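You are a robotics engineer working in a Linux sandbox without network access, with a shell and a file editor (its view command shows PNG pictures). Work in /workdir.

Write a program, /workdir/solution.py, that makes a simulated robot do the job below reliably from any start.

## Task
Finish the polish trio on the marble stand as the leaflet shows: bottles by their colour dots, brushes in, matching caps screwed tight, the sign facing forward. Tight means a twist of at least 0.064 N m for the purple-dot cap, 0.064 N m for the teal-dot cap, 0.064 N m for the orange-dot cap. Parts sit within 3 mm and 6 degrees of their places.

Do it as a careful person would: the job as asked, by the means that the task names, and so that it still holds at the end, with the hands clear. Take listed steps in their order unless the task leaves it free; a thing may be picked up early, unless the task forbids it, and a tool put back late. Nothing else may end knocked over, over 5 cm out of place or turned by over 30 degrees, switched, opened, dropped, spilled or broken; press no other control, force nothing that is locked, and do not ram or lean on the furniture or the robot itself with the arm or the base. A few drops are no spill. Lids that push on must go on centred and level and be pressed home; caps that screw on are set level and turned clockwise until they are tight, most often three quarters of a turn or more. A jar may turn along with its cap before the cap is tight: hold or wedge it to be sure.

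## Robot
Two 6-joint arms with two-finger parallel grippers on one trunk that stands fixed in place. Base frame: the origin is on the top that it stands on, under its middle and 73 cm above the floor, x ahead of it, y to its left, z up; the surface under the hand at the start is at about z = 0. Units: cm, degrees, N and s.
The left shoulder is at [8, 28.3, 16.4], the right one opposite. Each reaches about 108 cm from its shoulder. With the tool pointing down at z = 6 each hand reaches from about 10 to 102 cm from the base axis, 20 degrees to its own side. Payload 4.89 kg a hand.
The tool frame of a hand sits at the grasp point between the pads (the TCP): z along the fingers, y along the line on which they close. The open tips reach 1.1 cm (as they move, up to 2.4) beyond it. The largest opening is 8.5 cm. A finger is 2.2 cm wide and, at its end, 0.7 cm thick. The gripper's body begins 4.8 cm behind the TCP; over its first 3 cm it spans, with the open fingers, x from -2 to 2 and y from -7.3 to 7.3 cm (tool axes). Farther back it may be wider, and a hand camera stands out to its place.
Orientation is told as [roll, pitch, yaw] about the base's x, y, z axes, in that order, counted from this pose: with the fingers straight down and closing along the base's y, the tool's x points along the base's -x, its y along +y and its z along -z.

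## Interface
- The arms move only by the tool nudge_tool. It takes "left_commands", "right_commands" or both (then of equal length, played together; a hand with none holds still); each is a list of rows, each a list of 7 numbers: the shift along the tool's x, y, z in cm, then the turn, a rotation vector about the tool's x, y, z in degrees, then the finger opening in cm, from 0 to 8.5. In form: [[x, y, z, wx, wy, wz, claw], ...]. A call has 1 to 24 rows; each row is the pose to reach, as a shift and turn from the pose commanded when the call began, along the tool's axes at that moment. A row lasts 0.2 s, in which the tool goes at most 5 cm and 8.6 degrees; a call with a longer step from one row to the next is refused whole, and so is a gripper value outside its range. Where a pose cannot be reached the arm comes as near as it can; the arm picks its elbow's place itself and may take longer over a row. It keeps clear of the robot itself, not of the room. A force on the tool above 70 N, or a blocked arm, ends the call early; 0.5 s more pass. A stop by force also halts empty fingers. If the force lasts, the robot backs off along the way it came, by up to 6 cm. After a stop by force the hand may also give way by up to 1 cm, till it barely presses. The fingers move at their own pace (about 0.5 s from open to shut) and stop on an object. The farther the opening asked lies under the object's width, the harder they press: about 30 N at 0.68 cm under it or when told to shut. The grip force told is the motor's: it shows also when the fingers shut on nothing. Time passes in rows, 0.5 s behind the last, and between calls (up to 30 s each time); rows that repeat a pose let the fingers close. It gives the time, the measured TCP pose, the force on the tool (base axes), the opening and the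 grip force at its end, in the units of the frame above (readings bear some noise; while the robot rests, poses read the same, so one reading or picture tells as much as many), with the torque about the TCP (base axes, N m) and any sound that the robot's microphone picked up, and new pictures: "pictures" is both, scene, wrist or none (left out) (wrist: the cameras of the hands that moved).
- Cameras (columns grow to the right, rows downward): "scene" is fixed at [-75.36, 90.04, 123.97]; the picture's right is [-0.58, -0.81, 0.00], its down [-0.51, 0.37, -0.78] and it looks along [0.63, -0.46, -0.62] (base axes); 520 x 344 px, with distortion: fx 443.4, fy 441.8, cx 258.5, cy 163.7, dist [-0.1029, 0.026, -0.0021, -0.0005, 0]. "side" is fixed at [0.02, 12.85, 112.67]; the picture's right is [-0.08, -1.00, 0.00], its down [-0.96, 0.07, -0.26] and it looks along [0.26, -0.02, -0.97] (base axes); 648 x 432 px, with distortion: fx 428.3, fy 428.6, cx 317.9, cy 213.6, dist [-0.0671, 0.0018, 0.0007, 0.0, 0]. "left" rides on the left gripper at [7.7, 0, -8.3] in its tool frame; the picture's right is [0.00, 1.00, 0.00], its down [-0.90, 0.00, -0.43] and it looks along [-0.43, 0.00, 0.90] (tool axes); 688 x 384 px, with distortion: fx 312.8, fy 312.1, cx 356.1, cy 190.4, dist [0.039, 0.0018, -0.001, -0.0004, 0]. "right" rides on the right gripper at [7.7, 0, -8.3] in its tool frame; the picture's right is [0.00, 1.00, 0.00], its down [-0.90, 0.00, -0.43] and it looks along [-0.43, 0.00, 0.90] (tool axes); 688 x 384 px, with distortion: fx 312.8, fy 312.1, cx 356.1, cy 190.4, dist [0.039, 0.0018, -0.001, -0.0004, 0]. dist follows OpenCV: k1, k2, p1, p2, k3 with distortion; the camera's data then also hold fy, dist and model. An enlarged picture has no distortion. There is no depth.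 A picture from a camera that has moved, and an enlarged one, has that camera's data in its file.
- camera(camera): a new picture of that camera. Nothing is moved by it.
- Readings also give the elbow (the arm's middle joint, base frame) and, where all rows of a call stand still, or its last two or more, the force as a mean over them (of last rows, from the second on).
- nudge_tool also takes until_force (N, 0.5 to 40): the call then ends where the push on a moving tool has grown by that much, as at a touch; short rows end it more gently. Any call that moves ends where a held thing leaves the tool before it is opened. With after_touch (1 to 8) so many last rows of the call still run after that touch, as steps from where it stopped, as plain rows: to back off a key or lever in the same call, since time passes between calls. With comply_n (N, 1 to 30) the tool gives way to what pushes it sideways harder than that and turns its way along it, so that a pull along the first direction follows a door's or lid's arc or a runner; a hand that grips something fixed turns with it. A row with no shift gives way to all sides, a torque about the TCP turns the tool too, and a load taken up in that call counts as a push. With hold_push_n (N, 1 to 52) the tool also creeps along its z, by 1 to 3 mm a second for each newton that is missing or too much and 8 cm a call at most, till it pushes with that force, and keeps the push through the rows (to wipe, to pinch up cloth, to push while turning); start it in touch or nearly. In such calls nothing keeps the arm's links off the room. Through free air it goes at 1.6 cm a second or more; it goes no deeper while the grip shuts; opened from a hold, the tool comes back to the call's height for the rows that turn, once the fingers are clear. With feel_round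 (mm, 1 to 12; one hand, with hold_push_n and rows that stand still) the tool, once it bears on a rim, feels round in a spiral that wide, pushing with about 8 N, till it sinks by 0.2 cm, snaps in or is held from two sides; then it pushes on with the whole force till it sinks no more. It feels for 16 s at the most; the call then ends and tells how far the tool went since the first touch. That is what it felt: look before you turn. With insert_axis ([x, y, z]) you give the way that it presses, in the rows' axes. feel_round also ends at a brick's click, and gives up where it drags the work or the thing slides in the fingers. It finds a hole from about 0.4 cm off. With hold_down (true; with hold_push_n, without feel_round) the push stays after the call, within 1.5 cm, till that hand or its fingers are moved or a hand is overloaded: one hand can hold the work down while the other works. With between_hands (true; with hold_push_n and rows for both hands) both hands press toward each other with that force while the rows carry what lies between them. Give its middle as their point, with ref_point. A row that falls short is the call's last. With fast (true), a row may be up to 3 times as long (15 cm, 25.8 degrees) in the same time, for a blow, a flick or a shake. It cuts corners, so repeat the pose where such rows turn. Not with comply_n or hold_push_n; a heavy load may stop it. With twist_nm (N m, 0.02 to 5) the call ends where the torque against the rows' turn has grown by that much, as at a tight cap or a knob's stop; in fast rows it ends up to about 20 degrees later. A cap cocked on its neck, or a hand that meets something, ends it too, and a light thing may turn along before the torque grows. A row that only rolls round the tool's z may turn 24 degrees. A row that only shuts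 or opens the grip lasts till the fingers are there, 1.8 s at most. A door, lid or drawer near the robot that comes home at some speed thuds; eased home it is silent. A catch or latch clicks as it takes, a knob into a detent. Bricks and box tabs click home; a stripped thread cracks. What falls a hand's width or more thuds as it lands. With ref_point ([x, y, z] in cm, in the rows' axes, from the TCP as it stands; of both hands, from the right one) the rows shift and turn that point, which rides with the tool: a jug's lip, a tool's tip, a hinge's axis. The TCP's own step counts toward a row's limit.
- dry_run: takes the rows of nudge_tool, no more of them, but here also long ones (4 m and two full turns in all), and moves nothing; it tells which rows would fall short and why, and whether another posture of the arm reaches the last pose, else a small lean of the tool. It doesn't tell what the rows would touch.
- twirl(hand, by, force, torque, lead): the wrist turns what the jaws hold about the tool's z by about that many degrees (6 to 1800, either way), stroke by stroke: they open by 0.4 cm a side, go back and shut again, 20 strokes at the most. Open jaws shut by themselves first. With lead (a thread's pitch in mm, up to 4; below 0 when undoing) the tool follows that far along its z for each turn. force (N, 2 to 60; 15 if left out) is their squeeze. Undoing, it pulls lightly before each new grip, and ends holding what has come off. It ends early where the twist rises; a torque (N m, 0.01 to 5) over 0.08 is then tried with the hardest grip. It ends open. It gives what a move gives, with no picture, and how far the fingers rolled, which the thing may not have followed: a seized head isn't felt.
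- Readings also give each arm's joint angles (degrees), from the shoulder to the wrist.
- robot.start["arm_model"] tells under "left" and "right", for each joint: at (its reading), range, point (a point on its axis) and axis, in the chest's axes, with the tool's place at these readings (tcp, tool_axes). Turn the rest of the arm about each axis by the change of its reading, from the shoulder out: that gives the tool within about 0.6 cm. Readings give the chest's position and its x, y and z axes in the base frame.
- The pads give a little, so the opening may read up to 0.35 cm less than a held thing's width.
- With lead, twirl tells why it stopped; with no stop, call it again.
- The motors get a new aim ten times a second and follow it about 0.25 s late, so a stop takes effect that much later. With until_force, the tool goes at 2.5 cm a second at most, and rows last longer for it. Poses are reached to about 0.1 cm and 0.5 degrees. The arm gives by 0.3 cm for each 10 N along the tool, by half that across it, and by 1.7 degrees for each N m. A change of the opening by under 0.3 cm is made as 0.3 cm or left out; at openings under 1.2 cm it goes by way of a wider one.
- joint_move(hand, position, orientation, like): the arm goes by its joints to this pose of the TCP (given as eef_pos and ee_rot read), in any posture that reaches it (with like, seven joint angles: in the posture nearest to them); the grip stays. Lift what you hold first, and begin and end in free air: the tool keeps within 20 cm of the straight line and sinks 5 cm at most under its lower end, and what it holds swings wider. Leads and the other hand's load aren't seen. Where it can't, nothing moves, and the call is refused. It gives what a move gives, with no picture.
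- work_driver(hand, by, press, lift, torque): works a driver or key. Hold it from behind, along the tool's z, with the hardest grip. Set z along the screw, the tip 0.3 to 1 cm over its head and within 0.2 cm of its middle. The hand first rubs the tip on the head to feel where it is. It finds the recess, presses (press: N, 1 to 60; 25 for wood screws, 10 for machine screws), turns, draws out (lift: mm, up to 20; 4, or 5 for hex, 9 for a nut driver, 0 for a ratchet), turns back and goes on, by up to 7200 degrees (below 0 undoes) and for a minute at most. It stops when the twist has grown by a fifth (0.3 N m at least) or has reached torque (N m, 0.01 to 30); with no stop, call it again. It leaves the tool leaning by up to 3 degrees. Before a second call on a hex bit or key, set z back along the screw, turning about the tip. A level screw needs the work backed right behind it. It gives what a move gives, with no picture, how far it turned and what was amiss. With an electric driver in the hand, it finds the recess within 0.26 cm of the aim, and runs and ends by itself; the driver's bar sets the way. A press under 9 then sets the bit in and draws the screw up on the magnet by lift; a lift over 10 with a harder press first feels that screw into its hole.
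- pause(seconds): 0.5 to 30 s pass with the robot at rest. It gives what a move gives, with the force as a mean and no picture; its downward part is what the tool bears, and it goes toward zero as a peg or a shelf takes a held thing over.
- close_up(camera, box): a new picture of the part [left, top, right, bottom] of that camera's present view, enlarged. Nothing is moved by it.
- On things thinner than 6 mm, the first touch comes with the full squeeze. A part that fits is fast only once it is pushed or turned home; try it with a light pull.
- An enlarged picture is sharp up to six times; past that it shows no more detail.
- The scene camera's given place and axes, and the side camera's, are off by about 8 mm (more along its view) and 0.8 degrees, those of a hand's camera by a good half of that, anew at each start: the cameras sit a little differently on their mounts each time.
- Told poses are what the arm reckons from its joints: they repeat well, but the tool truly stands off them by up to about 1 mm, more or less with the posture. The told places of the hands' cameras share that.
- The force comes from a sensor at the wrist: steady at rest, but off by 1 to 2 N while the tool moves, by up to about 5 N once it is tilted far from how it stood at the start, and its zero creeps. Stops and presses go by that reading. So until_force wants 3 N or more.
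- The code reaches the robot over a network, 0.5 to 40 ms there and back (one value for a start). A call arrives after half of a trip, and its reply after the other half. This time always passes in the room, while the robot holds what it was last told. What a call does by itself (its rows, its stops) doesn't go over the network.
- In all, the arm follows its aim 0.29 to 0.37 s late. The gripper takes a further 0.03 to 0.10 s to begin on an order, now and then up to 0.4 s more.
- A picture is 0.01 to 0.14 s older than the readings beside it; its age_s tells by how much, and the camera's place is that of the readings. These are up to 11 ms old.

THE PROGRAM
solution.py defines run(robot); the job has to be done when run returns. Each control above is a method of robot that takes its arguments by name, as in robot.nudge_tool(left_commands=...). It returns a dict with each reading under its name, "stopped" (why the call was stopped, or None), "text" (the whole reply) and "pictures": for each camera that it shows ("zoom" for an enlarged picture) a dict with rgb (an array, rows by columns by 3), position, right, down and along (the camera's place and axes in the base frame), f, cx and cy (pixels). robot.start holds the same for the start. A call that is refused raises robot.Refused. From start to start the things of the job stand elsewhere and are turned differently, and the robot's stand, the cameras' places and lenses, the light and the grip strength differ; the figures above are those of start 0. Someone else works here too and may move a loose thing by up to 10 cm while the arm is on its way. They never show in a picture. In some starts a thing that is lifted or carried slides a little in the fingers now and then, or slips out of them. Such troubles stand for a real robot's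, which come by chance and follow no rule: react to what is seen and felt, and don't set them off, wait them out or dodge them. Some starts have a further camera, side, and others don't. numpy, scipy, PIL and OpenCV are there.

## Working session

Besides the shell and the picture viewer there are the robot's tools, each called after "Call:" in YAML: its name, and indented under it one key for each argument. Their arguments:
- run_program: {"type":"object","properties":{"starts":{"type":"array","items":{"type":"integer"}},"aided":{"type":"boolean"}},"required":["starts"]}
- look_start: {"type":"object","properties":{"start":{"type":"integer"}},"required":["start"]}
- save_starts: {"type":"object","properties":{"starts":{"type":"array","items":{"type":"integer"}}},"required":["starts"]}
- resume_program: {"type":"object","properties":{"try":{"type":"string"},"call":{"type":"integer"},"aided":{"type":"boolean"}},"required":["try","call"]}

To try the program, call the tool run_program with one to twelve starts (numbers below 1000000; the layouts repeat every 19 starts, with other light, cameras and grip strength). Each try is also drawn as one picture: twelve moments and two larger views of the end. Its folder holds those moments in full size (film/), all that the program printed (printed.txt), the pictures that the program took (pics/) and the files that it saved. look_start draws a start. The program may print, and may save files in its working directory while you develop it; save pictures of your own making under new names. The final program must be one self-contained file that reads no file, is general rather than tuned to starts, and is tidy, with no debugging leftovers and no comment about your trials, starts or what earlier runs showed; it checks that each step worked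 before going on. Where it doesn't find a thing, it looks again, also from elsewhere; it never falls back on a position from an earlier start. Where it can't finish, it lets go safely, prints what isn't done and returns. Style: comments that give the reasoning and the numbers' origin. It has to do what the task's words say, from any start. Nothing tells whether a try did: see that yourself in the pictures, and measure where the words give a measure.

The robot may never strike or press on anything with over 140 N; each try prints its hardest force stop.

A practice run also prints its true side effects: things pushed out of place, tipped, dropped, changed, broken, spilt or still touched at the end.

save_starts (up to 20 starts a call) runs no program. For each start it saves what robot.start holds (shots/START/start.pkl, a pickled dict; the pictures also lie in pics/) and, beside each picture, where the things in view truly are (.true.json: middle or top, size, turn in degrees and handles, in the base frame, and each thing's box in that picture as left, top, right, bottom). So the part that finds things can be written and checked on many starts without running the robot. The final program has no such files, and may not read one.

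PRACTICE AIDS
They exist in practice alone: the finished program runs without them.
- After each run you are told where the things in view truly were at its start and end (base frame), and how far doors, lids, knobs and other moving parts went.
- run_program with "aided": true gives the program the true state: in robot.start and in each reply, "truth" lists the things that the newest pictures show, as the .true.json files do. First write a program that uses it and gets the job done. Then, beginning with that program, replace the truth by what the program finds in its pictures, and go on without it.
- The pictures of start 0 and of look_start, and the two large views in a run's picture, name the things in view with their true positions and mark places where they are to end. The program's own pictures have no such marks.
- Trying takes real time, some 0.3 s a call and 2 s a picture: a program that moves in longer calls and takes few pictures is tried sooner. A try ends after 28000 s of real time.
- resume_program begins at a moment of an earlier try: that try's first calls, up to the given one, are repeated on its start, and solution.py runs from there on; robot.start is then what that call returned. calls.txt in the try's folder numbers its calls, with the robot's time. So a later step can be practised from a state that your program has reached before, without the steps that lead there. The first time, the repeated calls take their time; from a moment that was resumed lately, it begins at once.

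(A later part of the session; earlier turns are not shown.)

Call:
run_program:
  starts: [22,23,25,26,27,28,31,32,34,35,36,37]
  aided: true

```text
start 22: the program ran to its end; ended at 1461 s after 720 calls; force stops 0; side effects: none; picture: runs/017_start22/film.png
truly, at the start (base frame, cm): open polish bottle middle [37.8, 14.5, 3.3], turned 25.0 degrees; polish brush middle [39.6, -22.6, 4.4], turned -94.0 degrees; open polish bottle middle [35.3, 19.9, 3.3], turned -96.0 degrees; polish brush middle [39.3, -26.8, 4.4], turned -94.0 degrees; open polish bottle middle [21.9, 21.4, 2.7], turned -95.0 degrees; polish brush middle [39.0, -31.0, 4.4], turned -94.0 degrees; header sign middle [43.3, 15.8, 6.4], turned -90.0 degrees; purple-dot cap middle [32.1, -21.8, 2.5], turned -94.0 degrees; teal-dot cap middle [15.8, -23.3, 1.0], turned 103.0 degrees; orange-dot cap middle [31.0, -37.7, 1.0], turned 31.0 degrees; swatch stick middle [39.9, 34.8, 1.8], turned -89.0 degrees; leaflet middle [58.9, -1.5, 13.3], turned -91.0 degrees; swatch stick middle [36.3, 34.8, 1.8], turned -90.0 degrees; leaflet middle [58.4, 56.5, 13.3], turned -90.0 degrees; swatch stick middle [32.6, 34.8, 1.8], turned -91.0 degrees; knurled knob middle [38.5, 47.5, 0.7], turned -90.0 degrees
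truly, at the end (base frame, cm): open polish bottle middle [30.0, 0.6, 4.1], turned -1.0 degrees; polish brush middle [30.1, 0.6, 5.3], turned -44.0 degrees; open polish bottle middle [30.1, -5.0, 4.1], turned -91.0 degrees; polish brush middle [30.0, -10.7, 5.3], turned -125.0 degrees; open polish bottle middle [30.0, -10.6, 4.1], turned -89.0 degrees; polish brush middle [30.0, -5.0, 5.3], turned -106.0 degrees; header sign middle [33.9, -5.0, 7.2], turned -90.0 degrees; purple-dot cap middle [30.0, 0.6, 7.5], turned 71.0 degrees; teal-dot cap middle [30.1, -5.0, 7.5], turned -121.0 degrees; orange-dot cap middle [30.0, -10.6, 7.5], turned -126.0 degrees
 0.05  0.02 -0.15] tilt exp 0 TRUE header sign d=[0.02 0.05 0.15] yaw -90.0 tilt 0
[655 1340s]    lowered short=-0.12 force=[-0.3, -0.3, 0.7]
[663 1352s]    fit sign n=3 q=0.99 mid=[34.24 -5.02  7.28] tilt=0 yaw=-0.2 0.2s TRUE header sign d=[-0.14  0.02 -0.08] yaw -90.0 tilt 2
Trying again: the sign: it does not sit in its place
[663 1352s] choose 0.2s ('sign', 0, 'seat', 'left')
[663 1352s] MOVE sign -> seat left score=4.90 lean 0/0 open 2.3 grasp [ 0.   -0.   10.93] target [33.95 -5.06  1.42]
[666 1357s]    stays True off=0.15 q=0.98 TRUE header sign d=[-0.14  0.02 -0.08] yaw -90.0 tilt 2
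[672 1366s]    inhand grip w=0.27 f=26.1 dtool=[ 0.1  -0.05  0.07] tilt exp 1 TRUE header sign d=[-0.05  0.1  -0.07] yaw -90.0 tilt 1
[674 1370s]    inhand lifted w=0.27 f=25.9 dtool=[0.06 0.02 0.06] tilt exp 0 TRUE header sign d=[ 0.02  0.06 -0.06] yaw -90.0 tilt 0
[676 1372s]    inhand hover w=0.27 f=25.5 dtool=[0.04 0.05 0.12] tilt exp 0 TRUE header sign d=[ 0.05  0.04 -0.12] yaw -90.0 tilt 1
   [682] nudge_tool: the left tool went since the first touch: [-0.07, -0.21, 0.01]
[683 1400s]    inhand down w=0.32 f=25.9 dtool=[0.13 0.01 0.07] tilt exp 0 TRUE header sign d=[ 0.01  0.13 -0.07] yaw -91.0 tilt 0
[683 1400s]    lowered short=0.10 force=[0.6, 2.8, 6.4]
[691 1411s]    fit sign n=3 q=0.93 mid=[33.53 -5.12  7.03] tilt=5 yaw=0.0 0.2s TRUE header sign d=[-0.13  0.02  0.07] yaw -90.0 tilt 5
Trying again: the sign: it does not sit in its place
[691 1411s] choose 0.2s ('sign', 0, 'seat', 'left')
[691 1411s] MOVE sign -> seat left score=4.66 lean 5/0 open 2.3 grasp [ 0.   -0.   10.93] target [33.95 -5.06  1.42]
[694 1417s]    stays True off=0.17 q=0.99 TRUE header sign d=[-0.13  0.02  0.07] yaw -90.0 tilt 5
[700 1426s]    inhand grip w=0.27 f=25.9 dtool=[-0.12  0.01 -0.04] tilt exp 5 TRUE header sign d=[-0.01  0.12  0.04] yaw -90.0 tilt 5
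[702 1430s]    inhand lifted w=0.27 f=25.6 dtool=[-0.09 -0.03 -0.07] tilt exp 5 TRUE header sign d=[0.03 0.09 0.08] yaw -90.0 tilt 5
[704 1431s]    inhand hover w=0.27 f=26.1 dtool=[-0.18 -0.02 -0.08] tilt exp 0 TRUE header sign d=[0.02 0.18 0.08] yaw -90.0 tilt 0
[711 1445s]    inhand down w=0.27 f=26.1 dtool=[-0.1  -0.02 -0.13] tilt exp 0 TRUE header sign d=[0.02 0.1  0.13] yaw -90.0 tilt 0
[711 1445s]    lowered short=-0.10 force=[-0.8, -0.3, 0.8]
[719 1456s]    fit sign n=3 q=0.96 mid=[34.   -4.98  7.1 ] tilt=0 yaw=-0.5 0.3s TRUE header sign d=[-0.1  -0.02  0.1 ] yaw -90.0 tilt 0
The polish trio is finished.
[720 1461s] END cpu 83

start 23: the program ran to its end; ended at 1328 s after 628 calls; force stops 0; side effects: none; picture: runs/017_start23/film.png
truly, at the start (base frame, cm): open polish bottle middle [37.1, 11.2, 3.3], turned -168.0 degrees; polish brush middle [41.0, -20.8, 4.4], turned -95.0 degrees; open polish bottle middle [38.1, 19.7, 3.3], turned 65.0 degrees; open polish bottle middle [9.2, 1.0, 2.7], turned 149.0 degrees; header sign middle [42.6, 16.4, 6.4], turned -97.0 degrees; purple-dot cap middle [37.1, -19.6, 1.6], turned 149.0 degrees; teal-dot cap middle [13.1, -24.2, 1.0], turned 22.0 degrees; orange-dot cap middle [23.3, -39.7, 1.0], turned -86.0 degrees; leaflet middle [60.2, -15.7, 13.3], turned -84.0 degrees; swatch stick middle [39.9, 34.8, 1.8], turned -89.0 degrees; swatch stick middle [36.3, 34.8, 1.8], turned -90.0 degrees; swatch stick middle [32.6, 34.8, 1.8], turned -91.0 degrees; bottle board middle [35.7, 17.2, 1.3], turned -97.0 degrees; swatch stick middle [29.4, 34.8, 1.8], turned -89.0 degrees; stick rest middle [31.0, 35.0, 0.8], turned -90.0 degrees; knurled knob middle [38.5, 47.5, 0.7], turned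 -90.0 degrees
truly, at the end (base frame, cm): open polish bottle middle [29.8, 0.6, 4.1], turned 179.0 degrees; open polish bottle middle [29.9, -5.1, 4.1], turned 0.0 degrees; open polish bottle middle [30.0, -10.6, 4.1], turned 179.0 degrees; header sign middle [34.0, -4.9, 7.2], turned -89.0 degrees; purple-dot cap middle [29.8, 0.6, 7.5], turned -115.0 degrees; teal-dot cap middle [29.9, -5.1, 7.5], turned -46.0 degrees; orange-dot cap middle [30.0, -10.6, 7.5], turned -110.0 degrees
] MOVE sign -> seat left score=5.09 lean 6/0 open 2.3 grasp [ 0.   -0.   10.93] target [33.93 -5.03  1.38]
[574 1233s]    stays True off=0.08 q=0.98 TRUE header sign d=[-0.08  0.07  0.1 ] yaw -89.0 tilt 5
[580 1243s]    inhand grip w=0.27 f=29.2 dtool=[ 0.07  0.07 -0.1 ] tilt exp 6 TRUE header sign d=[0.08 0.07 0.09] yaw -89.0 tilt 6
[582 1246s]    inhand lifted w=0.27 f=30.1 dtool=[ 0.12 -0.   -0.1 ] tilt exp 6 TRUE header sign d=[0.01 0.12 0.1 ] yaw -89.0 tilt 6
[584 1248s]    inhand hover w=0.27 f=29.8 dtool=[ 0.13  0.02 -0.09] tilt exp 0 TRUE header sign d=[0.02 0.13 0.09] yaw -90.0 tilt 0
   [590] nudge_tool stopped: stopped in row 3 (left hand): it sank and bears again, or is held from two sides; the commanded pose is now the measured one
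   [590] nudge_tool: the left tool went since the first touch: [-0.18, 0.04, -1.41]
[591 1264s]    inhand down w=0.27 f=29.7 dtool=[ 0.06  0.01 -0.18] tilt exp 0 TRUE header sign d=[0.01 0.06 0.18] yaw -89.0 tilt 0
[591 1264s]    lowered short=-0.11 force=[-0.8, -1.0, -0.3]
[599 1275s]    fit sign n=3 q=0.97 mid=[33.34 -5.02  7.06] tilt=6 yaw=0.8 0.3s TRUE header sign d=[-0.04  0.02  0.04] yaw -89.0 tilt 5
Trying again: the sign: it does not sit in its place
[599 1275s] choose 0.3s ('sign', 0, 'seat', 'left')
[599 1275s] MOVE sign -> seat left score=4.87 lean 6/0 open 2.3 grasp [ 0.   -0.   10.93] target [33.93 -5.03  1.38]
[602 1281s]    stays True off=0.05 q=0.98 TRUE header sign d=[-0.04  0.02  0.04] yaw -89.0 tilt 5
[608 1290s]    inhand grip w=0.27 f=29.9 dtool=[ 0.05  0.03 -0.22] tilt exp 5 TRUE header sign d=[0.01 0.05 0.22] yaw -89.0 tilt 5
[610 1294s]    inhand lifted w=0.27 f=29.2 dtool=[ 0.11  0.04 -0.23] tilt exp 5 TRUE header sign d=[0.02 0.11 0.23] yaw -89.0 tilt 5
[612 1295s]    inhand hover w=0.27 f=30.4 dtool=[ 0.07  0.06 -0.21] tilt exp 0 TRUE header sign d=[0.06 0.07 0.21] yaw -90.0 tilt 1
   [618] nudge_tool stopped: stopped in row 3 (left hand): it sank and bears again, or is held from two sides; the commanded pose is now the measured one
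   [618] nudge_tool: the left tool went since the first touch: [-0.26, -0.01, -1.41]
[619 1312s]    inhand down w=0.27 f=29.8 dtool=[ 0.16 -0.01 -0.23] tilt exp 0 TRUE header sign d=[-0.01  0.16  0.23] yaw -89.0 tilt 0
[619 1312s]    lowered short=-0.16 force=[-0.9, -0.4, 0.2]
[627 1323s]    fit sign n=3 q=0.98 mid=[34.12 -4.97  7.16] tilt=0 yaw=0.6 0.2s TRUE header sign d=[-0.12  0.07  0.04] yaw -89.0 tilt 2
The polish trio is finished.
[628 1328s] END cpu 93

start 25: the program ran to its end; ended at 1615 s after 833 calls; force stops 0; side effects: none; picture: runs/017_start25/film.png
truly, at the start (base frame, cm): open polish bottle middle [31.5, 18.8, 3.3], turned -137.0 degrees; polish brush middle [33.9, -15.7, 4.4], turned -108.0 degrees; open polish bottle middle [28.1, 27.8, 3.3], turned -33.0 degrees; polish brush middle [32.6, -19.7, 4.4], turned -108.0 degrees; open polish bottle middle [12.2, 19.5, 2.7], turned -31.0 degrees; polish brush middle [31.4, -23.7, 4.4], turned -108.0 degrees; header sign middle [37.8, 24.7, 6.4], turned -95.0 degrees; purple-dot cap middle [37.3, 4.2, 1.0], turned 5.0 degrees; teal-dot cap middle [21.4, -16.1, 2.5], turned -108.0 degrees; orange-dot cap middle [16.2, -17.0, 1.3], turned 138.0 degrees; leaflet middle [53.4, 66.5, 13.3], turned -90.0 degrees; leaflet middle [55.1, 4.9, 13.3], turned -89.0 degrees; spacer collar middle [36.0, 66.5, 0.5], turned -90.0 degrees; marble bottle stand middle [26.0, 5.0, 1.4], turned -90.0 degrees; knurled knob middle [33.5, 57.5, 0.7], turned -90.0 degrees; swatch stick middle [34.9, 44.8, 1.8], turned -89.0 degrees
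truly, at the end (base frame, cm): open polish bottle middle [24.9, 10.6, 4.1], turned 179.0 degrees; open polish bottle middle [24.9, 4.9, 4.1], turned -89.0 degrees; open polish bottle middle [24.9, -0.6, 4.1], turned -2.0 degrees; header sign middle [28.9, 5.0, 7.2], turned -90.0 degrees; purple-dot cap middle [24.9, 10.6, 7.5], turned 124.0 degrees; teal-dot cap middle [24.9, 4.9, 7.5], turned 74.0 degrees; orange-dot cap middle [24.9, -0.6, 7.5], turned 142.0 degrees
 0.9s TRUE orange-dot cap d=[ 0.    0.02 -0.04] yaw 142.0 tilt 0
[770 1512s]    fit orange cap n=4 q=0.78 mid=[24.89 -0.62  7.55] tilt=0 yaw=0.0 0.9s TRUE orange-dot cap d=[ 0.01  0.02 -0.05] yaw 142.0 tilt 0
[776 1522s]    fit purple cap n=3 q=0.71 mid=[24.89 10.56  7.56] tilt=0 yaw=0.0 1.0s TRUE purple-dot cap d=[ 0.01  0.04 -0.06] yaw 124.0 tilt 0
[778 1526s]    fit purple cap n=4 q=0.75 mid=[24.88 10.56  7.55] tilt=0 yaw=0.0 0.9s TRUE purple-dot cap d=[ 0.02  0.04 -0.05] yaw 124.0 tilt 0
[780 1529s]    fit purple cap n=5 q=0.75 mid=[24.87 10.55  7.55] tilt=0 yaw=0.0 1.1s TRUE purple-dot cap d=[ 0.03  0.05 -0.05] yaw 124.0 tilt 0
[786 1537s]    fit teal bottle n=3 q=0.97 mid=[24.95  4.98  4.04] tilt=0 yaw=1.3 1.0s TRUE open polish bottle d=[ 0.05 -0.08  0.06] yaw -89.0 tilt 0
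[792 1545s]    fit orange bottle n=3 q=0.98 mid=[24.89 -0.56  4.04] tilt=0 yaw=177.5 1.0s TRUE open polish bottle d=[ 0.01 -0.04  0.06] yaw -2.0 tilt 0
[798 1558s]    fit purple bottle n=3 q=0.98 mid=[24.9  10.56  4.04] tilt=0 yaw=87.1 1.0s TRUE open polish bottle d=[-0.    0.04  0.06] yaw 179.0 tilt 0
[804 1566s]    fit sign n=3 q=0.97 mid=[28.61  4.94  6.87] tilt=0 yaw=-0.1 0.2s TRUE header sign d=[0.09 0.06 0.33] yaw -90.0 tilt 2
[804 1566s] searched sign ['sign']
[804 1566s] searched bottle ['teal bottle', 'orange bottle', 'purple bottle']
[804 1566s] searched cap ['teal cap', 'orange cap', 'purple cap']
[804 1566s] searched brush ['brush', 'brush', 'brush']
[804 1566s] choose 0.2s ('sign', 0, 'seat', 'left')
[804 1566s] MOVE sign -> seat left score=4.71 lean 0/0 open 2.3 grasp [ 0.   -0.   10.93] target [28.85  4.93  1.42]
[807 1571s]    stays True off=0.20 q=0.65 TRUE header sign d=[0.09 0.06 0.33] yaw -90.0 tilt 2
[813 1581s]    inhand grip w=0.27 f=19.9 dtool=[ 0.13  0.04 -0.34] tilt exp 0 TRUE header sign d=[0.04 0.13 0.33] yaw -90.0 tilt 1
[815 1584s]    inhand lifted w=0.27 f=20.0 dtool=[ 0.07 -0.01 -0.33] tilt exp 0 TRUE header sign d=[-0.01  0.07  0.33] yaw -90.0 tilt 0
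[817 1586s]    inhand hover w=0.27 f=19.6 dtool=[ 0.03 -0.02 -0.28] tilt exp 0 TRUE header sign d=[-0.02  0.03  0.28] yaw -90.0 tilt 0
[824 1599s]    inhand down w=0.27 f=19.7 dtool=[ 0.15  0.06 -0.34] tilt exp 0 TRUE header sign d=[0.05 0.15 0.34] yaw -90.0 tilt 0
[824 1599s]    lowered short=-0.31 force=[0.0, 1.5, 3.5]
[832 1610s]    fit sign n=3 q=0.99 mid=[28.88  4.93  7.07] tilt=0 yaw=0.3 0.3s TRUE header sign d=[0.02 0.07 0.13] yaw -90.0 tilt 0
The polish trio is finished.
[833 1615s] END cpu 121

start 26: the program ran to its end; ended at 1371 s after 660 calls; force stops 0; side effects: none; picture: runs/017_start26/film.png
truly, at the start (base frame, cm): open polish bottle middle [30.2, 8.8, 3.3], turned 153.0 degrees; polish brush middle [38.5, -21.3, 4.4], turned -90.0 degrees; open polish bottle middle [33.4, 19.0, 3.3], turned 13.0 degrees; open polish bottle middle [20.6, 12.3, 2.7], turned 123.0 degrees; polish brush middle [38.5, -29.7, 4.4], turned -90.0 degrees; header sign middle [41.7, 15.8, 6.4], turned -91.0 degrees; purple-dot cap middle [29.4, -15.5, 1.0], turned 90.0 degrees; teal-dot cap middle [24.0, -26.1, 1.6], turned 64.0 degrees; orange-dot cap middle [37.2, -38.8, 1.0], turned -80.0 degrees; leaflet middle [62.5, -5.5, 13.3], turned -89.0 degrees; swatch stick middle [39.9, 34.8, 1.8], turned -89.0 degrees; leaflet middle [58.4, 56.5, 13.3], turned -90.0 degrees; swatch stick middle [36.3, 34.8, 1.8], turned -90.0 degrees; brush rack middle [33.5, -25.5, 2.9], turned -90.0 degrees; swatch stick middle [32.6, 34.8, 1.8], turned -91.0 degrees; marble bottle stand middle [31.0, -5.0, 1.4], turned -90.0 degrees
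truly, at the end (base frame, cm): open polish bottle middle [30.0, 0.6, 4.1], turned 179.0 degrees; polish brush middle [30.0, 0.6, 5.3], turned -44.0 degrees; open polish bottle middle [30.1, -5.0, 4.1], turned 0.0 degrees; open polish bottle middle [30.1, -10.6, 4.1], turned 89.0 degrees; polish brush middle [30.1, -5.0, 5.3], turned -45.0 degrees; header sign middle [34.0, -4.9, 7.2], turned -90.0 degrees; purple-dot cap middle [30.0, 0.6, 7.5], turned 58.0 degrees; teal-dot cap middle [30.1, -5.0, 7.5], turned 96.0 degrees; orange-dot cap middle [30.1, -10.6, 7.5], turned -120.0 degrees
 sign n=3 q=0.99 mid=[33.57 -5.05  7.  ] tilt=6 yaw=0.1 0.2s TRUE header sign d=[-0.17  0.05  0.1 ] yaw -90.0 tilt 5
Trying again: the sign: it does not sit in its place
[603 1272s] choose 0.2s ('sign', 0, 'seat', 'left')
[603 1272s] MOVE sign -> seat left score=5.01 lean 6/0 open 2.3 grasp [ 0.   -0.   10.93] target [34.   -4.96  1.44]
[606 1277s]    stays True off=0.11 q=0.98 TRUE header sign d=[-0.17  0.05  0.1 ] yaw -90.0 tilt 5
[612 1286s]    inhand grip w=0.29 f=28.5 dtool=[ 0.08  0.05 -0.08] tilt exp 5 TRUE header sign d=[0.04 0.08 0.08] yaw -90.0 tilt 5
[614 1290s]    inhand lifted w=0.29 f=29.0 dtool=[ 0.02 -0.04 -0.14] tilt exp 6 TRUE header sign d=[-0.06  0.02  0.13] yaw -90.0 tilt 6
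[616 1291s]    inhand hover w=0.29 f=28.8 dtool=[-0.    0.04 -0.06] tilt exp 0 TRUE header sign d=[ 0.04 -0.    0.06] yaw -90.0 tilt 1
   [622] nudge_tool stopped: stopped in row 3 (left hand): it sank and bears again, or is held from two sides; the commanded pose is now the measured one
   [622] nudge_tool: the left tool went since the first touch: [0.08, -0.25, 0.06]
[623 1312s]    inhand down w=0.29 f=28.7 dtool=[ 0.09 -0.03 -0.09] tilt exp 1 TRUE header sign d=[-0.03  0.09  0.09] yaw -90.0 tilt 1
[623 1312s]    lowered short=-0.08 force=[-0.6, -0.1, 0.2]
[631 1323s]    fit sign n=3 q=1.00 mid=[34.27 -5.03  7.11] tilt=0 yaw=0.0 0.2s TRUE header sign d=[-0.17  0.03  0.09] yaw -90.0 tilt 2
Trying again: the sign: it does not sit in its place
[631 1323s] choose 0.2s ('sign', 0, 'seat', 'left')
[631 1323s] MOVE sign -> seat left score=5.06 lean 0/0 open 2.3 grasp [ 0.   -0.   10.93] target [34.   -4.96  1.44]
[634 1328s]    stays True off=0.05 q=0.97 TRUE header sign d=[-0.17  0.03  0.09] yaw -90.0 tilt 2
[640 1338s]    inhand grip w=0.29 f=28.6 dtool=[-0.03  0.05 -0.07] tilt exp 1 TRUE header sign d=[-0.05  0.03  0.07] yaw -90.0 tilt 1
[642 1341s]    inhand lifted w=0.29 f=28.7 dtool=[0.02 0.02 0.02] tilt exp 0 TRUE header sign d=[-0.02 -0.02 -0.02] yaw -90.0 tilt 0
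[644 1342s]    inhand hover w=0.29 f=28.7 dtool=[-0.   -0.03 -0.02] tilt exp 0 TRUE header sign d=[0.03 0.   0.02] yaw -90.0 tilt 0
[651 1355s]    inhand down w=0.29 f=28.7 dtool=[-0.02 -0.   -0.09] tilt exp 0 TRUE header sign d=[0.   0.02 0.09] yaw -90.0 tilt 0
[651 1355s]    lowered short=-0.08 force=[0.4, -1.2, 0.3]
[659 1366s]    fit sign n=3 q=0.99 mid=[34.1  -4.92  7.01] tilt=0 yaw=0.2 0.2s TRUE header sign d=[-0.1   0.02  0.19] yaw -90.0 tilt 0
The polish trio is finished.
[660 1371s] END cpu 120

start 27: the program ran to its end; ended at 1533 s after 695 calls; force stops 0; side effects: none; picture: runs/017_start27/film.png
truly, at the start (base frame, cm): open polish bottle middle [21.8, 17.5, 3.3], turned -14.0 degrees; polish brush middle [35.5, -20.8, 4.4], turned -100.0 degrees; open polish bottle middle [16.4, 30.2, 1.5], turned 35.0 degrees; polish brush middle [34.8, -24.9, 4.4], turned -100.0 degrees; open polish bottle middle [9.9, 25.4, 2.9], turned -33.0 degrees; polish brush middle [34.1, -29.0, 4.4], turned -100.0 degrees; header sign middle [29.3, 20.0, 6.4], turned -87.0 degrees; purple-dot cap middle [33.1, -17.1, 1.6], turned 62.0 degrees; teal-dot cap middle [14.8, -16.1, 1.0], turned -133.0 degrees; orange-dot cap middle [20.9, -25.6, 1.6], turned -8.0 degrees; marble bottle stand middle [26.0, 0.0, 1.4], turned -90.0 degrees; leaflet middle [55.4, -10.0, 13.3], turned -93.0 degrees; leaflet middle [53.4, 61.5, 13.3], turned -90.0 degrees; bottle board middle [22.3, 19.6, 1.3], turned -87.0 degrees; knurled knob middle [33.5, 52.5, 0.7], turned -90.0 degrees; swatch stick middle [34.9, 39.8, 1.8], turned -89.0 degrees
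truly, at the end (base frame, cm): open polish bottle middle [24.9, 5.6, 4.1], turned -1.0 degrees; polish brush middle [24.8, 5.5, 5.3], turned -39.0 degrees; open polish bottle middle [24.9, -0.1, 4.1], turned 90.0 degrees; polish brush middle [24.9, -5.6, 5.3], turned -49.0 degrees; open polish bottle middle [25.0, -5.6, 4.1], turned -90.0 degrees; polish brush middle [24.9, -0.1, 5.3], turned -47.0 degrees; header sign middle [28.9, -0.1, 7.2], turned -90.0 degrees; purple-dot cap middle [24.9, 5.6, 7.5], turned -110.0 degrees; teal-dot cap middle [24.9, -0.1, 7.5], turned -145.0 degrees; orange-dot cap middle [25.0, -5.6, 7.5], turned -7.0 degrees
down w=1.96 f=31.5 dtool=[ 0.11  0.   -0.05] tilt exp 0 TRUE teal-dot cap d=[0.08 0.08 0.06] yaw 34.0 tilt 0
[583 1275s]    lowered short=0.03 force=[0.7, 0.3, 1.0]
   [584] twirl: fingers rolled: 540.0 | strokes: 5 | stopped: the twist at the wrist rose to the torque asked for
[592 1333s]    fit teal cap n=3 q=0.78 mid=[24.91 -0.11  7.51] tilt=0 yaw=0.0 0.9s TRUE teal-dot cap d=[-0.01  0.01 -0.01] yaw -150.0 tilt 0
[599 1345s]    fit teal bottle n=3 q=0.96 mid=[24.89 -0.09  4.  ] tilt=0 yaw=-4.5 1.0s TRUE open polish bottle d=[ 0.01 -0.01  0.1 ] yaw 85.0 tilt 0
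[614 1375s]    fit teal bottle n=3 q=0.98 mid=[24.83 -0.11  3.98] tilt=0 yaw=-0.7 1.0s TRUE open polish bottle d=[0.07 0.01 0.12] yaw 90.0 tilt 0
[621 1389s]    fit orange bottle n=3 q=0.99 mid=[24.88 -5.66  3.99] tilt=0 yaw=177.2 0.9s TRUE open polish bottle d=[0.12 0.06 0.11] yaw -93.0 tilt 0
[639 1430s]    fit orange bottle n=3 q=0.98 mid=[24.9  -5.65  4.01] tilt=0 yaw=-179.6 1.0s TRUE open polish bottle d=[0.1  0.05 0.09] yaw -90.0 tilt 0
[645 1439s]    fit purple bottle n=3 q=0.99 mid=[24.88  5.55  3.98] tilt=0 yaw=86.5 1.0s TRUE open polish bottle d=[ 0.02 -0.05  0.12] yaw -4.0 tilt 0
[661 1471s]    fit purple bottle n=3 q=0.98 mid=[24.84  5.56  3.99] tilt=0 yaw=-1.8 1.0s TRUE open polish bottle d=[0.06 0.04 0.11] yaw -1.0 tilt 0
[661 1471s] choose 0.2s ('sign', 0, 'seat', 'left')
[667 1483s]    fit sign n=3 q=0.96 mid=[29.22 20.03  6.27] tilt=0 yaw=2.9 0.2s TRUE header sign d=[ 0.08 -0.03  0.13] yaw -87.0 tilt 0
[667 1483s] MOVE sign -> seat left score=5.08 lean 0/0 open 2.3 grasp [ 0.   -0.   10.93] target [28.88 -0.02  1.39]
[670 1488s]    stays True off=0.06 q=0.97 TRUE header sign d=[ 0.08 -0.03  0.13] yaw -87.0 tilt 0
[676 1498s]    inhand grip w=0.29 f=26.7 dtool=[-0.06 -0.05 -0.07] tilt exp 0 TRUE header sign d=[-0.05 -0.06  0.07] yaw -87.0 tilt 0
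[678 1502s]    inhand lifted w=0.29 f=26.9 dtool=[-0.01  0.   -0.01] tilt exp 0 TRUE header sign d=[ 0.   -0.01  0.01] yaw -87.0 tilt 0
[680 1504s]    inhand hover w=0.29 f=27.1 dtool=[-0.03 -0.01 -0.  ] tilt exp 0 TRUE header sign d=[-0.01 -0.03  0.  ] yaw -90.0 tilt 0
[686 1517s]    inhand down w=0.29 f=26.6 dtool=[-0.08  0.04 -0.08] tilt exp 0 TRUE header sign d=[ 0.04 -0.08  0.08] yaw -90.0 tilt 0
[686 1517s]    lowered short=-0.02 force=[1.2, -0.4, 0.8]
[694 1528s]    fit sign n=3 q=0.98 mid=[28.84 -0.1   7.04] tilt=0 yaw=-0.2 0.3s TRUE header sign d=[0.06 0.   0.16] yaw -90.0 tilt 0
The polish trio is finished.
[695 1533s] END cpu 123

start 28: the program ran to its end; ended at 2458 s after 1260 calls; force stops 0; side effects: none; picture: runs/017_start28/film.png
truly, at the start (base frame, cm): open polish bottle middle [28.9, 16.3, 3.3], turned -31.0 degrees; open polish bottle middle [31.5, 27.4, 1.5], turned -148.0 degrees; open polish bottle middle [13.3, 1.3, 2.7], turned -68.0 degrees; header sign middle [36.7, 15.3, 6.4], turned -100.0 degrees; purple-dot cap middle [28.1, -17.3, 1.4], turned 67.0 degrees; teal-dot cap middle [14.7, -32.3, 1.0], turned 55.0 degrees; orange-dot cap middle [27.3, -37.2, 1.0], turned -135.0 degrees; leaflet middle [53.4, 56.5, 13.3], turned -90.0 degrees; leaflet middle [54.9, -6.2, 13.3], turned -91.0 degrees; swatch stick middle [34.9, 34.8, 1.8], turned -89.0 degrees; knurled knob middle [33.5, 47.5, 0.7], turned -90.0 degrees; spacer collar middle [36.0, 56.5, 0.5], turned -90.0 degrees; swatch stick middle [29.1, 35.9, 1.8], turned -54.0 degrees; swatch stick middle [27.6, 34.8, 1.8], turned -91.0 degrees
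truly, at the end (base frame, cm): open polish bottle middle [25.1, 0.5, 4.1], turned -90.0 degrees; open polish bottle middle [25.0, -5.0, 4.1], turned 179.0 degrees; open polish bottle middle [25.0, -10.6, 4.1], turned -92.0 degrees; header sign middle [28.9, -5.0, 7.2], turned -90.0 degrees; purple-dot cap middle [25.1, 0.5, 7.5], turned -92.0 degrees; teal-dot cap middle [25.0, -5.0, 7.5], turned -61.0 degrees; orange-dot cap middle [25.0, -10.6, 7.5], turned -147.0 degrees
ce=[-0.9, 0.9, 1.1]
   [1152] twirl: fingers rolled: 540.0 | strokes: 5 | stopped: the twist at the wrist rose to the torque asked for
[1160 2258s]    fit teal cap n=3 q=0.82 mid=[25.07 -4.98  7.55] tilt=0 yaw=0.0 0.8s TRUE teal-dot cap d=[-0.07 -0.02 -0.05] yaw -64.0 tilt 0
[1168 2277s]    fit teal bottle n=3 q=0.99 mid=[25.01 -4.99  3.99] tilt=0 yaw=-3.2 0.9s TRUE open polish bottle d=[-0.01 -0.01  0.11] yaw 175.0 tilt 0
[1186 2315s]    fit teal bottle n=3 q=0.96 mid=[25.05 -5.02  4.08] tilt=0 yaw=87.8 0.9s TRUE open polish bottle d=[-0.05  0.02  0.02] yaw 179.0 tilt 0
[1192 2324s]    fit orange bottle n=3 q=0.98 mid=[ 25.07 -10.6    4.07] tilt=0 yaw=-4.5 0.8s TRUE open polish bottle d=[-0.07  0.    0.03] yaw -96.0 tilt 0
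[1209 2356s]    fit orange bottle n=3 q=0.98 mid=[ 25.13 -10.62   4.04] tilt=0 yaw=89.6 0.8s TRUE open polish bottle d=[-0.13  0.02  0.06] yaw -92.0 tilt 0
[1216 2370s]    fit purple bottle n=3 q=0.98 mid=[25.1   0.64  4.05] tilt=0 yaw=-5.6 0.8s TRUE open polish bottle d=[-0.1  -0.04  0.05] yaw -95.0 tilt 0
[1230 2400s]    fit purple bottle n=3 q=0.99 mid=[25.16  0.59  4.06] tilt=0 yaw=88.7 0.9s TRUE open polish bottle d=[-0.06  0.01  0.04] yaw -90.0 tilt 0
[1230 2400s] choose 0.2s ('sign', 0, 'seat', 'left')
[1230 2400s] MOVE sign -> seat left score=5.03 lean 0/0 open 2.3 grasp [ 0.   -0.   10.93] target [28.98 -5.03  1.39]
[1234 2413s]    stays True off=0.15 q=0.88 TRUE header sign d=[-0.05 -0.02  0.08] yaw -100.0 tilt 0
[1240 2422s]    inhand grip w=0.27 f=33.6 dtool=[-0.03  0.02 -0.06] tilt exp 0 TRUE header sign d=[ 0.02 -0.03  0.06] yaw -100.0 tilt 0
[1242 2426s]    inhand lifted w=0.27 f=33.1 dtool=[-0.05 -0.05 -0.03] tilt exp 0 TRUE header sign d=[-0.06 -0.04  0.03] yaw -100.0 tilt 0
[1244 2429s]    inhand hover w=0.27 f=33.6 dtool=[-0.08  0.04 -0.01] tilt exp 0 TRUE header sign d=[ 0.04 -0.08  0.01] yaw -90.0 tilt 0
   [1250] nudge_tool stopped: stopped in row 3 (left hand): it sank and bears again, or is held from two sides; the commanded pose is now the measured one
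   [1250] nudge_tool: the left tool went since the first touch: [0.01, 0.03, -1.32]
[1251 2442s]    inhand down w=0.27 f=33.5 dtool=[-0.01  0.06 -0.06] tilt exp 0 TRUE header sign d=[ 0.06 -0.01  0.06] yaw -90.0 tilt 0
[1251 2442s]    lowered short=-0.01 force=[-0.1, 1.8, 2.1]
[1259 2454s]    fit sign n=3 q=0.99 mid=[29.01 -5.12  7.1 ] tilt=0 yaw=0.2 0.2s TRUE header sign d=[-0.11  0.12  0.1 ] yaw -90.0 tilt 0
The polish trio is finished.
[1260 2458s] END cpu 252

start 31: the program ran to its end; ended at 1176 s after 536 calls; force stops 0; side effects: none; picture: runs/017_start31/film.png
truly, at the start (base frame, cm): open polish bottle middle [33.5, 6.4, 2.5], turned 100.0 degrees; polish brush middle [39.3, -20.4, 4.4], turned -92.0 degrees; open polish bottle middle [34.0, 23.1, 3.3], turned -8.0 degrees; polish brush middle [39.1, -24.6, 4.4], turned -92.0 degrees; open polish bottle middle [26.3, 11.4, 3.3], turned -43.0 degrees; polish brush middle [39.0, -28.8, 4.4], turned -92.0 degrees; header sign middle [40.6, 14.8, 6.4], turned -103.0 degrees; purple-dot cap middle [31.8, -19.8, 2.5], turned -92.0 degrees; teal-dot cap middle [19.4, -14.6, 1.0], turned -64.0 degrees; orange-dot cap middle [14.5, -29.1, 1.0], turned 24.0 degrees; swatch stick middle [39.9, 34.8, 1.8], turned -89.0 degrees; swatch stick middle [36.3, 34.8, 1.8], turned -90.0 degrees; leaflet middle [58.4, 56.5, 13.3], turned -90.0 degrees; knurled knob middle [38.5, 47.5, 0.7], turned -90.0 degrees; swatch stick middle [32.6, 34.8, 1.8], turned -91.0 degrees; leaflet middle [59.3, 4.3, 13.3], turned -93.0 degrees
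truly, at the end (base frame, cm): open polish bottle middle [30.0, 0.6, 4.1], turned 90.0 degrees; polish brush middle [30.0, 0.5, 5.3], turned -85.0 degrees; open polish bottle middle [30.0, -5.0, 4.1], turned -1.0 degrees; polish brush middle [30.0, -10.5, 5.3], turned -65.0 degrees; open polish bottle middle [30.0, -10.6, 4.1], turned -92.0 degrees; polish brush middle [30.0, -5.0, 5.3], turned -29.0 degrees; header sign middle [33.9, -5.1, 7.2], turned -90.0 degrees; purple-dot cap middle [30.0, 0.6, 7.5], turned 72.0 degrees; teal-dot cap middle [30.0, -5.0, 7.5], turned -107.0 degrees; orange-dot cap middle [30.0, -10.6, 7.5], turned 87.0 degrees
 yaw 85.0 tilt 0
[472 1046s]    fit purple bottle n=3 q=0.98 mid=[29.93  0.49  4.  ] tilt=0 yaw=-0.3 0.9s TRUE open polish bottle d=[0.07 0.11 0.1 ] yaw 90.0 tilt 0
[472 1046s] choose 0.2s ('sign', 0, 'seat', 'right')
[480 1066s]    fit sign n=3 q=1.00 mid=[40.69 14.71  6.3 ] tilt=0 yaw=-13.0 0.2s TRUE header sign d=[-0.09  0.09  0.1 ] yaw -103.0 tilt 0
[480 1066s] MOVE sign -> seat right score=5.07 lean 0/0 open 2.3 grasp [ 0.   -0.   10.93] target [33.95 -5.05  1.46]
[483 1070s]    stays True off=0.13 q=1.00 TRUE header sign d=[-0.09  0.09  0.1 ] yaw -103.0 tilt 0
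[489 1080s]    inhand grip w=0.27 f=25.2 dtool=[-0.04  0.07 -0.07] tilt exp 0 TRUE header sign d=[-0.06  0.05  0.07] yaw -103.0 tilt 0
[491 1084s]    inhand lifted w=0.27 f=24.5 dtool=[-0.13  0.07 -0.09] tilt exp 0 TRUE header sign d=[-0.04  0.14  0.09] yaw -103.0 tilt 0
[493 1086s]    inhand hover w=0.27 f=24.8 dtool=[-0.11  0.08 -0.01] tilt exp 0 TRUE header sign d=[-0.08  0.11  0.01] yaw -90.0 tilt 0
   [499] nudge_tool: the right tool went since the first touch: [-0.08, 0.0, -0.76]
[500 1114s]    inhand down w=0.35 f=25.1 dtool=[-0.47  0.04 -0.18] tilt exp 1 TRUE header sign d=[-0.01  0.47  0.18] yaw -91.0 tilt 8
[500 1114s]    lowered short=0.51 force=[-0.3, -5.5, 8.6]
[508 1126s]    fit sign n=3 q=0.98 mid=[34.01 -4.52  7.84] tilt=9 yaw=-0.6 0.3s TRUE header sign d=[-0.11  0.02  0.06] yaw -91.0 tilt 8
Trying again: the sign: it does not sit in its place
[508 1126s] choose 0.4s ('sign', 0, 'seat', 'right')
[508 1126s] MOVE sign -> seat right score=5.26 lean 9/0 open 2.3 grasp [ 0.   -0.   10.93] target [33.95 -5.05  1.46]
[511 1131s]    stays True off=0.12 q=0.97 TRUE header sign d=[-0.11  0.02  0.06] yaw -91.0 tilt 8
[517 1141s]    inhand grip w=0.27 f=24.5 dtool=[-0.04  0.09 -0.03] tilt exp 9 TRUE header sign d=[-0.09  0.04  0.04] yaw -90.0 tilt 8
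[519 1145s]    inhand lifted w=0.27 f=25.0 dtool=[-0.11  0.09  0.01] tilt exp 9 TRUE header sign d=[-0.09  0.12  0.01] yaw -91.0 tilt 8
[521 1147s]    inhand hover w=0.27 f=24.1 dtool=[-0.12  0.02  0.02] tilt exp 0 TRUE header sign d=[-0.02  0.12 -0.02] yaw -90.0 tilt 0
[527 1159s]    inhand down w=0.27 f=25.2 dtool=[-0.06  0.05  0.01] tilt exp 0 TRUE header sign d=[-0.05  0.06 -0.01] yaw -90.0 tilt 1
[527 1159s]    lowered short=-0.00 force=[-0.7, -0.8, 1.0]
[535 1171s]    fit sign n=3 q=0.99 mid=[33.98 -5.07  7.09] tilt=0 yaw=-0.4 0.3s TRUE header sign d=[-0.08 -0.03  0.11] yaw -90.0 tilt 0
The polish trio is finished.
[536 1176s] END cpu 82

start 32: the program ran to its end; ended at 2812 s after 1544 calls; force stops 0; side effects: none; picture: runs/017_start32/film.png
truly, at the start (base frame, cm): open polish bottle middle [27.1, 9.5, 3.3], turned 105.0 degrees; polish brush middle [37.6, -20.4, 4.4], turned -91.0 degrees; open polish bottle middle [29.8, 26.9, 1.5], turned -26.0 degrees; polish brush middle [37.5, -24.6, 4.4], turned -91.0 degrees; open polish bottle middle [16.7, 14.4, 1.5], turned 53.0 degrees; polish brush middle [37.5, -28.8, 4.4], turned -91.0 degrees; header sign middle [37.0, 15.7, 6.4], turned -95.0 degrees; purple-dot cap middle [34.5, -20.6, 1.6], turned 169.0 degrees; teal-dot cap middle [15.1, -25.9, 1.0], turned 52.0 degrees; orange-dot cap middle [30.2, -26.3, 1.6], turned -46.0 degrees; leaflet middle [56.4, -16.3, 13.3], turned -86.0 degrees; marble bottle stand middle [31.0, -5.0, 1.4], turned -90.0 degrees; leaflet middle [58.4, 56.5, 13.3], turned -90.0 degrees; swatch stick middle [39.9, 34.8, 1.8], turned -89.0 degrees; brush rack middle [32.5, -24.5, 2.9], turned -91.0 degrees; swatch stick middle [36.3, 34.8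, 1.8], turned -90.0 degrees
truly, at the end (base frame, cm): open polish bottle middle [30.0, 0.7, 4.1], turned 86.0 degrees; polish brush middle [29.9, 0.7, 5.3], turned -80.0 degrees; open polish bottle middle [30.0, -5.0, 4.1], turned -90.0 degrees; polish brush middle [30.0, -10.6, 5.3], turned -47.0 degrees; open polish bottle middle [29.9, -10.6, 4.1], turned -5.0 degrees; polish brush middle [30.0, -5.0, 5.3], turned -134.0 degrees; header sign middle [37.0, 15.7, 6.4], turned -95.0 degrees; purple-dot cap middle [30.0, 0.7, 7.5], turned 123.0 degrees; teal-dot cap middle [30.0, -5.0, 7.5], turned 15.0 degrees; orange-dot cap middle [29.9, -10.6, 7.5], turned 88.0 degrees
]    fit purple cap n=5 q=0.77 mid=[29.94  0.7   7.55] tilt=0 yaw=0.0 0.9s TRUE purple-dot cap d=[ 0.06  0.   -0.05] yaw 123.0 tilt 0
[1433 2632s]    fit teal bottle n=3 q=0.97 mid=[29.92 -4.92  4.05] tilt=0 yaw=-0.3 1.0s TRUE open polish bottle d=[ 0.08 -0.08  0.05] yaw -90.0 tilt 0
[1439 2643s]    fit teal cap n=3 q=0.80 mid=[29.98 -4.94  7.51] tilt=0 yaw=0.0 0.9s TRUE teal-dot cap d=[ 0.02 -0.06 -0.01] yaw 15.0 tilt 0
[1439 2643s] searched sign ['sign']
[1439 2643s] searched bottle ['purple bottle', 'orange bottle', 'teal bottle']
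[1439 2643s] searched cap ['orange cap', 'purple cap', 'teal cap']
[1439 2643s] searched brush ['brush', 'brush', 'brush']
Trying again: no brush is in reach
[1456 2677s] survey 8
[1497 2731s] stand ['orange', 'teal', 'purple'] {'right': (array([30.94, -4.9 ,  0.02]), np.float64(-0.18)), 'left': (array([30.97, -4.93, -0.05]), np.float64(-0.19))}
[1503 2739s]    fit sign n=3 q=1.00 mid=[37.02 15.64  6.23] tilt=0 yaw=-4.9 0.2s TRUE header sign d=[-0.02  0.06  0.17] yaw -95.0 tilt 0
[1510 2752s]    fit purple bottle n=3 q=0.98 mid=[29.95  0.74  4.05] tilt=0 yaw=84.5 1.0s TRUE open polish bottle d=[ 0.05 -0.04  0.05] yaw 86.0 tilt 0
[1516 2761s]    fit orange bottle n=3 q=0.99 mid=[ 29.87 -10.5    4.04] tilt=0 yaw=-5.4 1.1s TRUE open polish bottle d=[ 0.03 -0.1   0.06] yaw -5.0 tilt 0
[1522 2770s]    fit orange cap n=3 q=0.79 mid=[ 29.9  -10.52   7.53] tilt=0 yaw=0.0 0.9s TRUE orange-dot cap d=[ 0.   -0.08 -0.03] yaw 88.0 tilt 0
[1528 2780s]    fit purple cap n=3 q=0.74 mid=[29.92  0.73  7.57] tilt=0 yaw=0.0 0.9s TRUE purple-dot cap d=[ 0.08 -0.03 -0.07] yaw 123.0 tilt 0
[1530 2784s]    fit purple cap n=4 q=0.77 mid=[29.92  0.72  7.56] tilt=0 yaw=0.0 0.9s TRUE purple-dot cap d=[ 0.08 -0.02 -0.06] yaw 123.0 tilt 0
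[1537 2796s]    fit teal bottle n=3 q=0.96 mid=[29.92 -4.93  4.05] tilt=0 yaw=179.6 1.2s TRUE open polish bottle d=[ 0.08 -0.07  0.05] yaw -90.0 tilt 0
[1543 2806s]    fit teal cap n=3 q=0.78 mid=[29.96 -4.92  7.54] tilt=0 yaw=0.0 1.0s TRUE teal-dot cap d=[ 0.04 -0.08 -0.04] yaw 15.0 tilt 0
[1543 2806s] searched sign ['sign']
[1543 2806s] searched bottle ['purple bottle', 'orange bottle', 'teal bottle']
[1543 2806s] searched cap ['orange cap', 'purple cap', 'teal cap']
[1543 2806s] searched brush ['brush', 'brush', 'brush']
Not done: the brush for the teal bottle; the cap for the teal bottle; straightening the teal bottle; straightening the orange bottle; straightening the purple bottle; the sign
[1544 2812s] END cpu 296

start 34: the program ran to its end; ended at 1296 s after 609 calls; force stops 0; side effects: none; picture: runs/017_start34/film.png
truly, at the start (base frame, cm): open polish bottle middle [30.4, 26.5, 3.3], turned 75.0 degrees; polish brush middle [40.5, -10.6, 4.4], turned -88.0 degrees; open polish bottle middle [34.6, 31.4, 3.3], turned -103.0 degrees; polish brush middle [40.7, -14.8, 4.4], turned -88.0 degrees; open polish bottle middle [4.3, 10.5, 2.7], turned 102.0 degrees; polish brush middle [40.8, -19.0, 4.4], turned -88.0 degrees; header sign middle [42.0, 26.2, 6.4], turned -97.0 degrees; purple-dot cap middle [31.8, -8.2, 1.6], turned -151.0 degrees; teal-dot cap middle [28.6, -16.5, 1.6], turned -92.0 degrees; orange-dot cap middle [24.3, -28.4, 1.0], turned -169.0 degrees; leaflet middle [58.9, 0.2, 13.3], turned -89.0 degrees; leaflet middle [58.4, 66.5, 13.3], turned -90.0 degrees; marble bottle stand middle [31.0, 5.0, 1.4], turned -90.0 degrees; brush rack middle [35.7, -14.9, 2.9], turned -88.0 degrees; bottle board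 middle [35.0, 27.1, 1.3], turned -97.0 degrees; knurled knob middle [38.5, 57.5, 0.7], turned -90.0 degrees
truly, at the end (base frame, cm): open polish bottle middle [30.0, 10.5, 4.1], turned 91.0 degrees; open polish bottle middle [30.0, 5.0, 4.1], turned -179.0 degrees; open polish bottle middle [30.0, -0.6, 4.1], turned 89.0 degrees; header sign middle [33.9, 5.0, 7.2], turned -90.0 degrees; purple-dot cap middle [30.0, 10.5, 7.5], turned -145.0 degrees; teal-dot cap middle [30.0, 5.0, 7.5], turned -112.0 degrees; orange-dot cap middle [30.0, -0.6, 7.5], turned -121.0 degrees
e=[0.3, 0.0, 1.0]
   [481] twirl: fingers rolled: 512.0 | strokes: 5 | stopped: the twist at the wrist rose to the torque asked for
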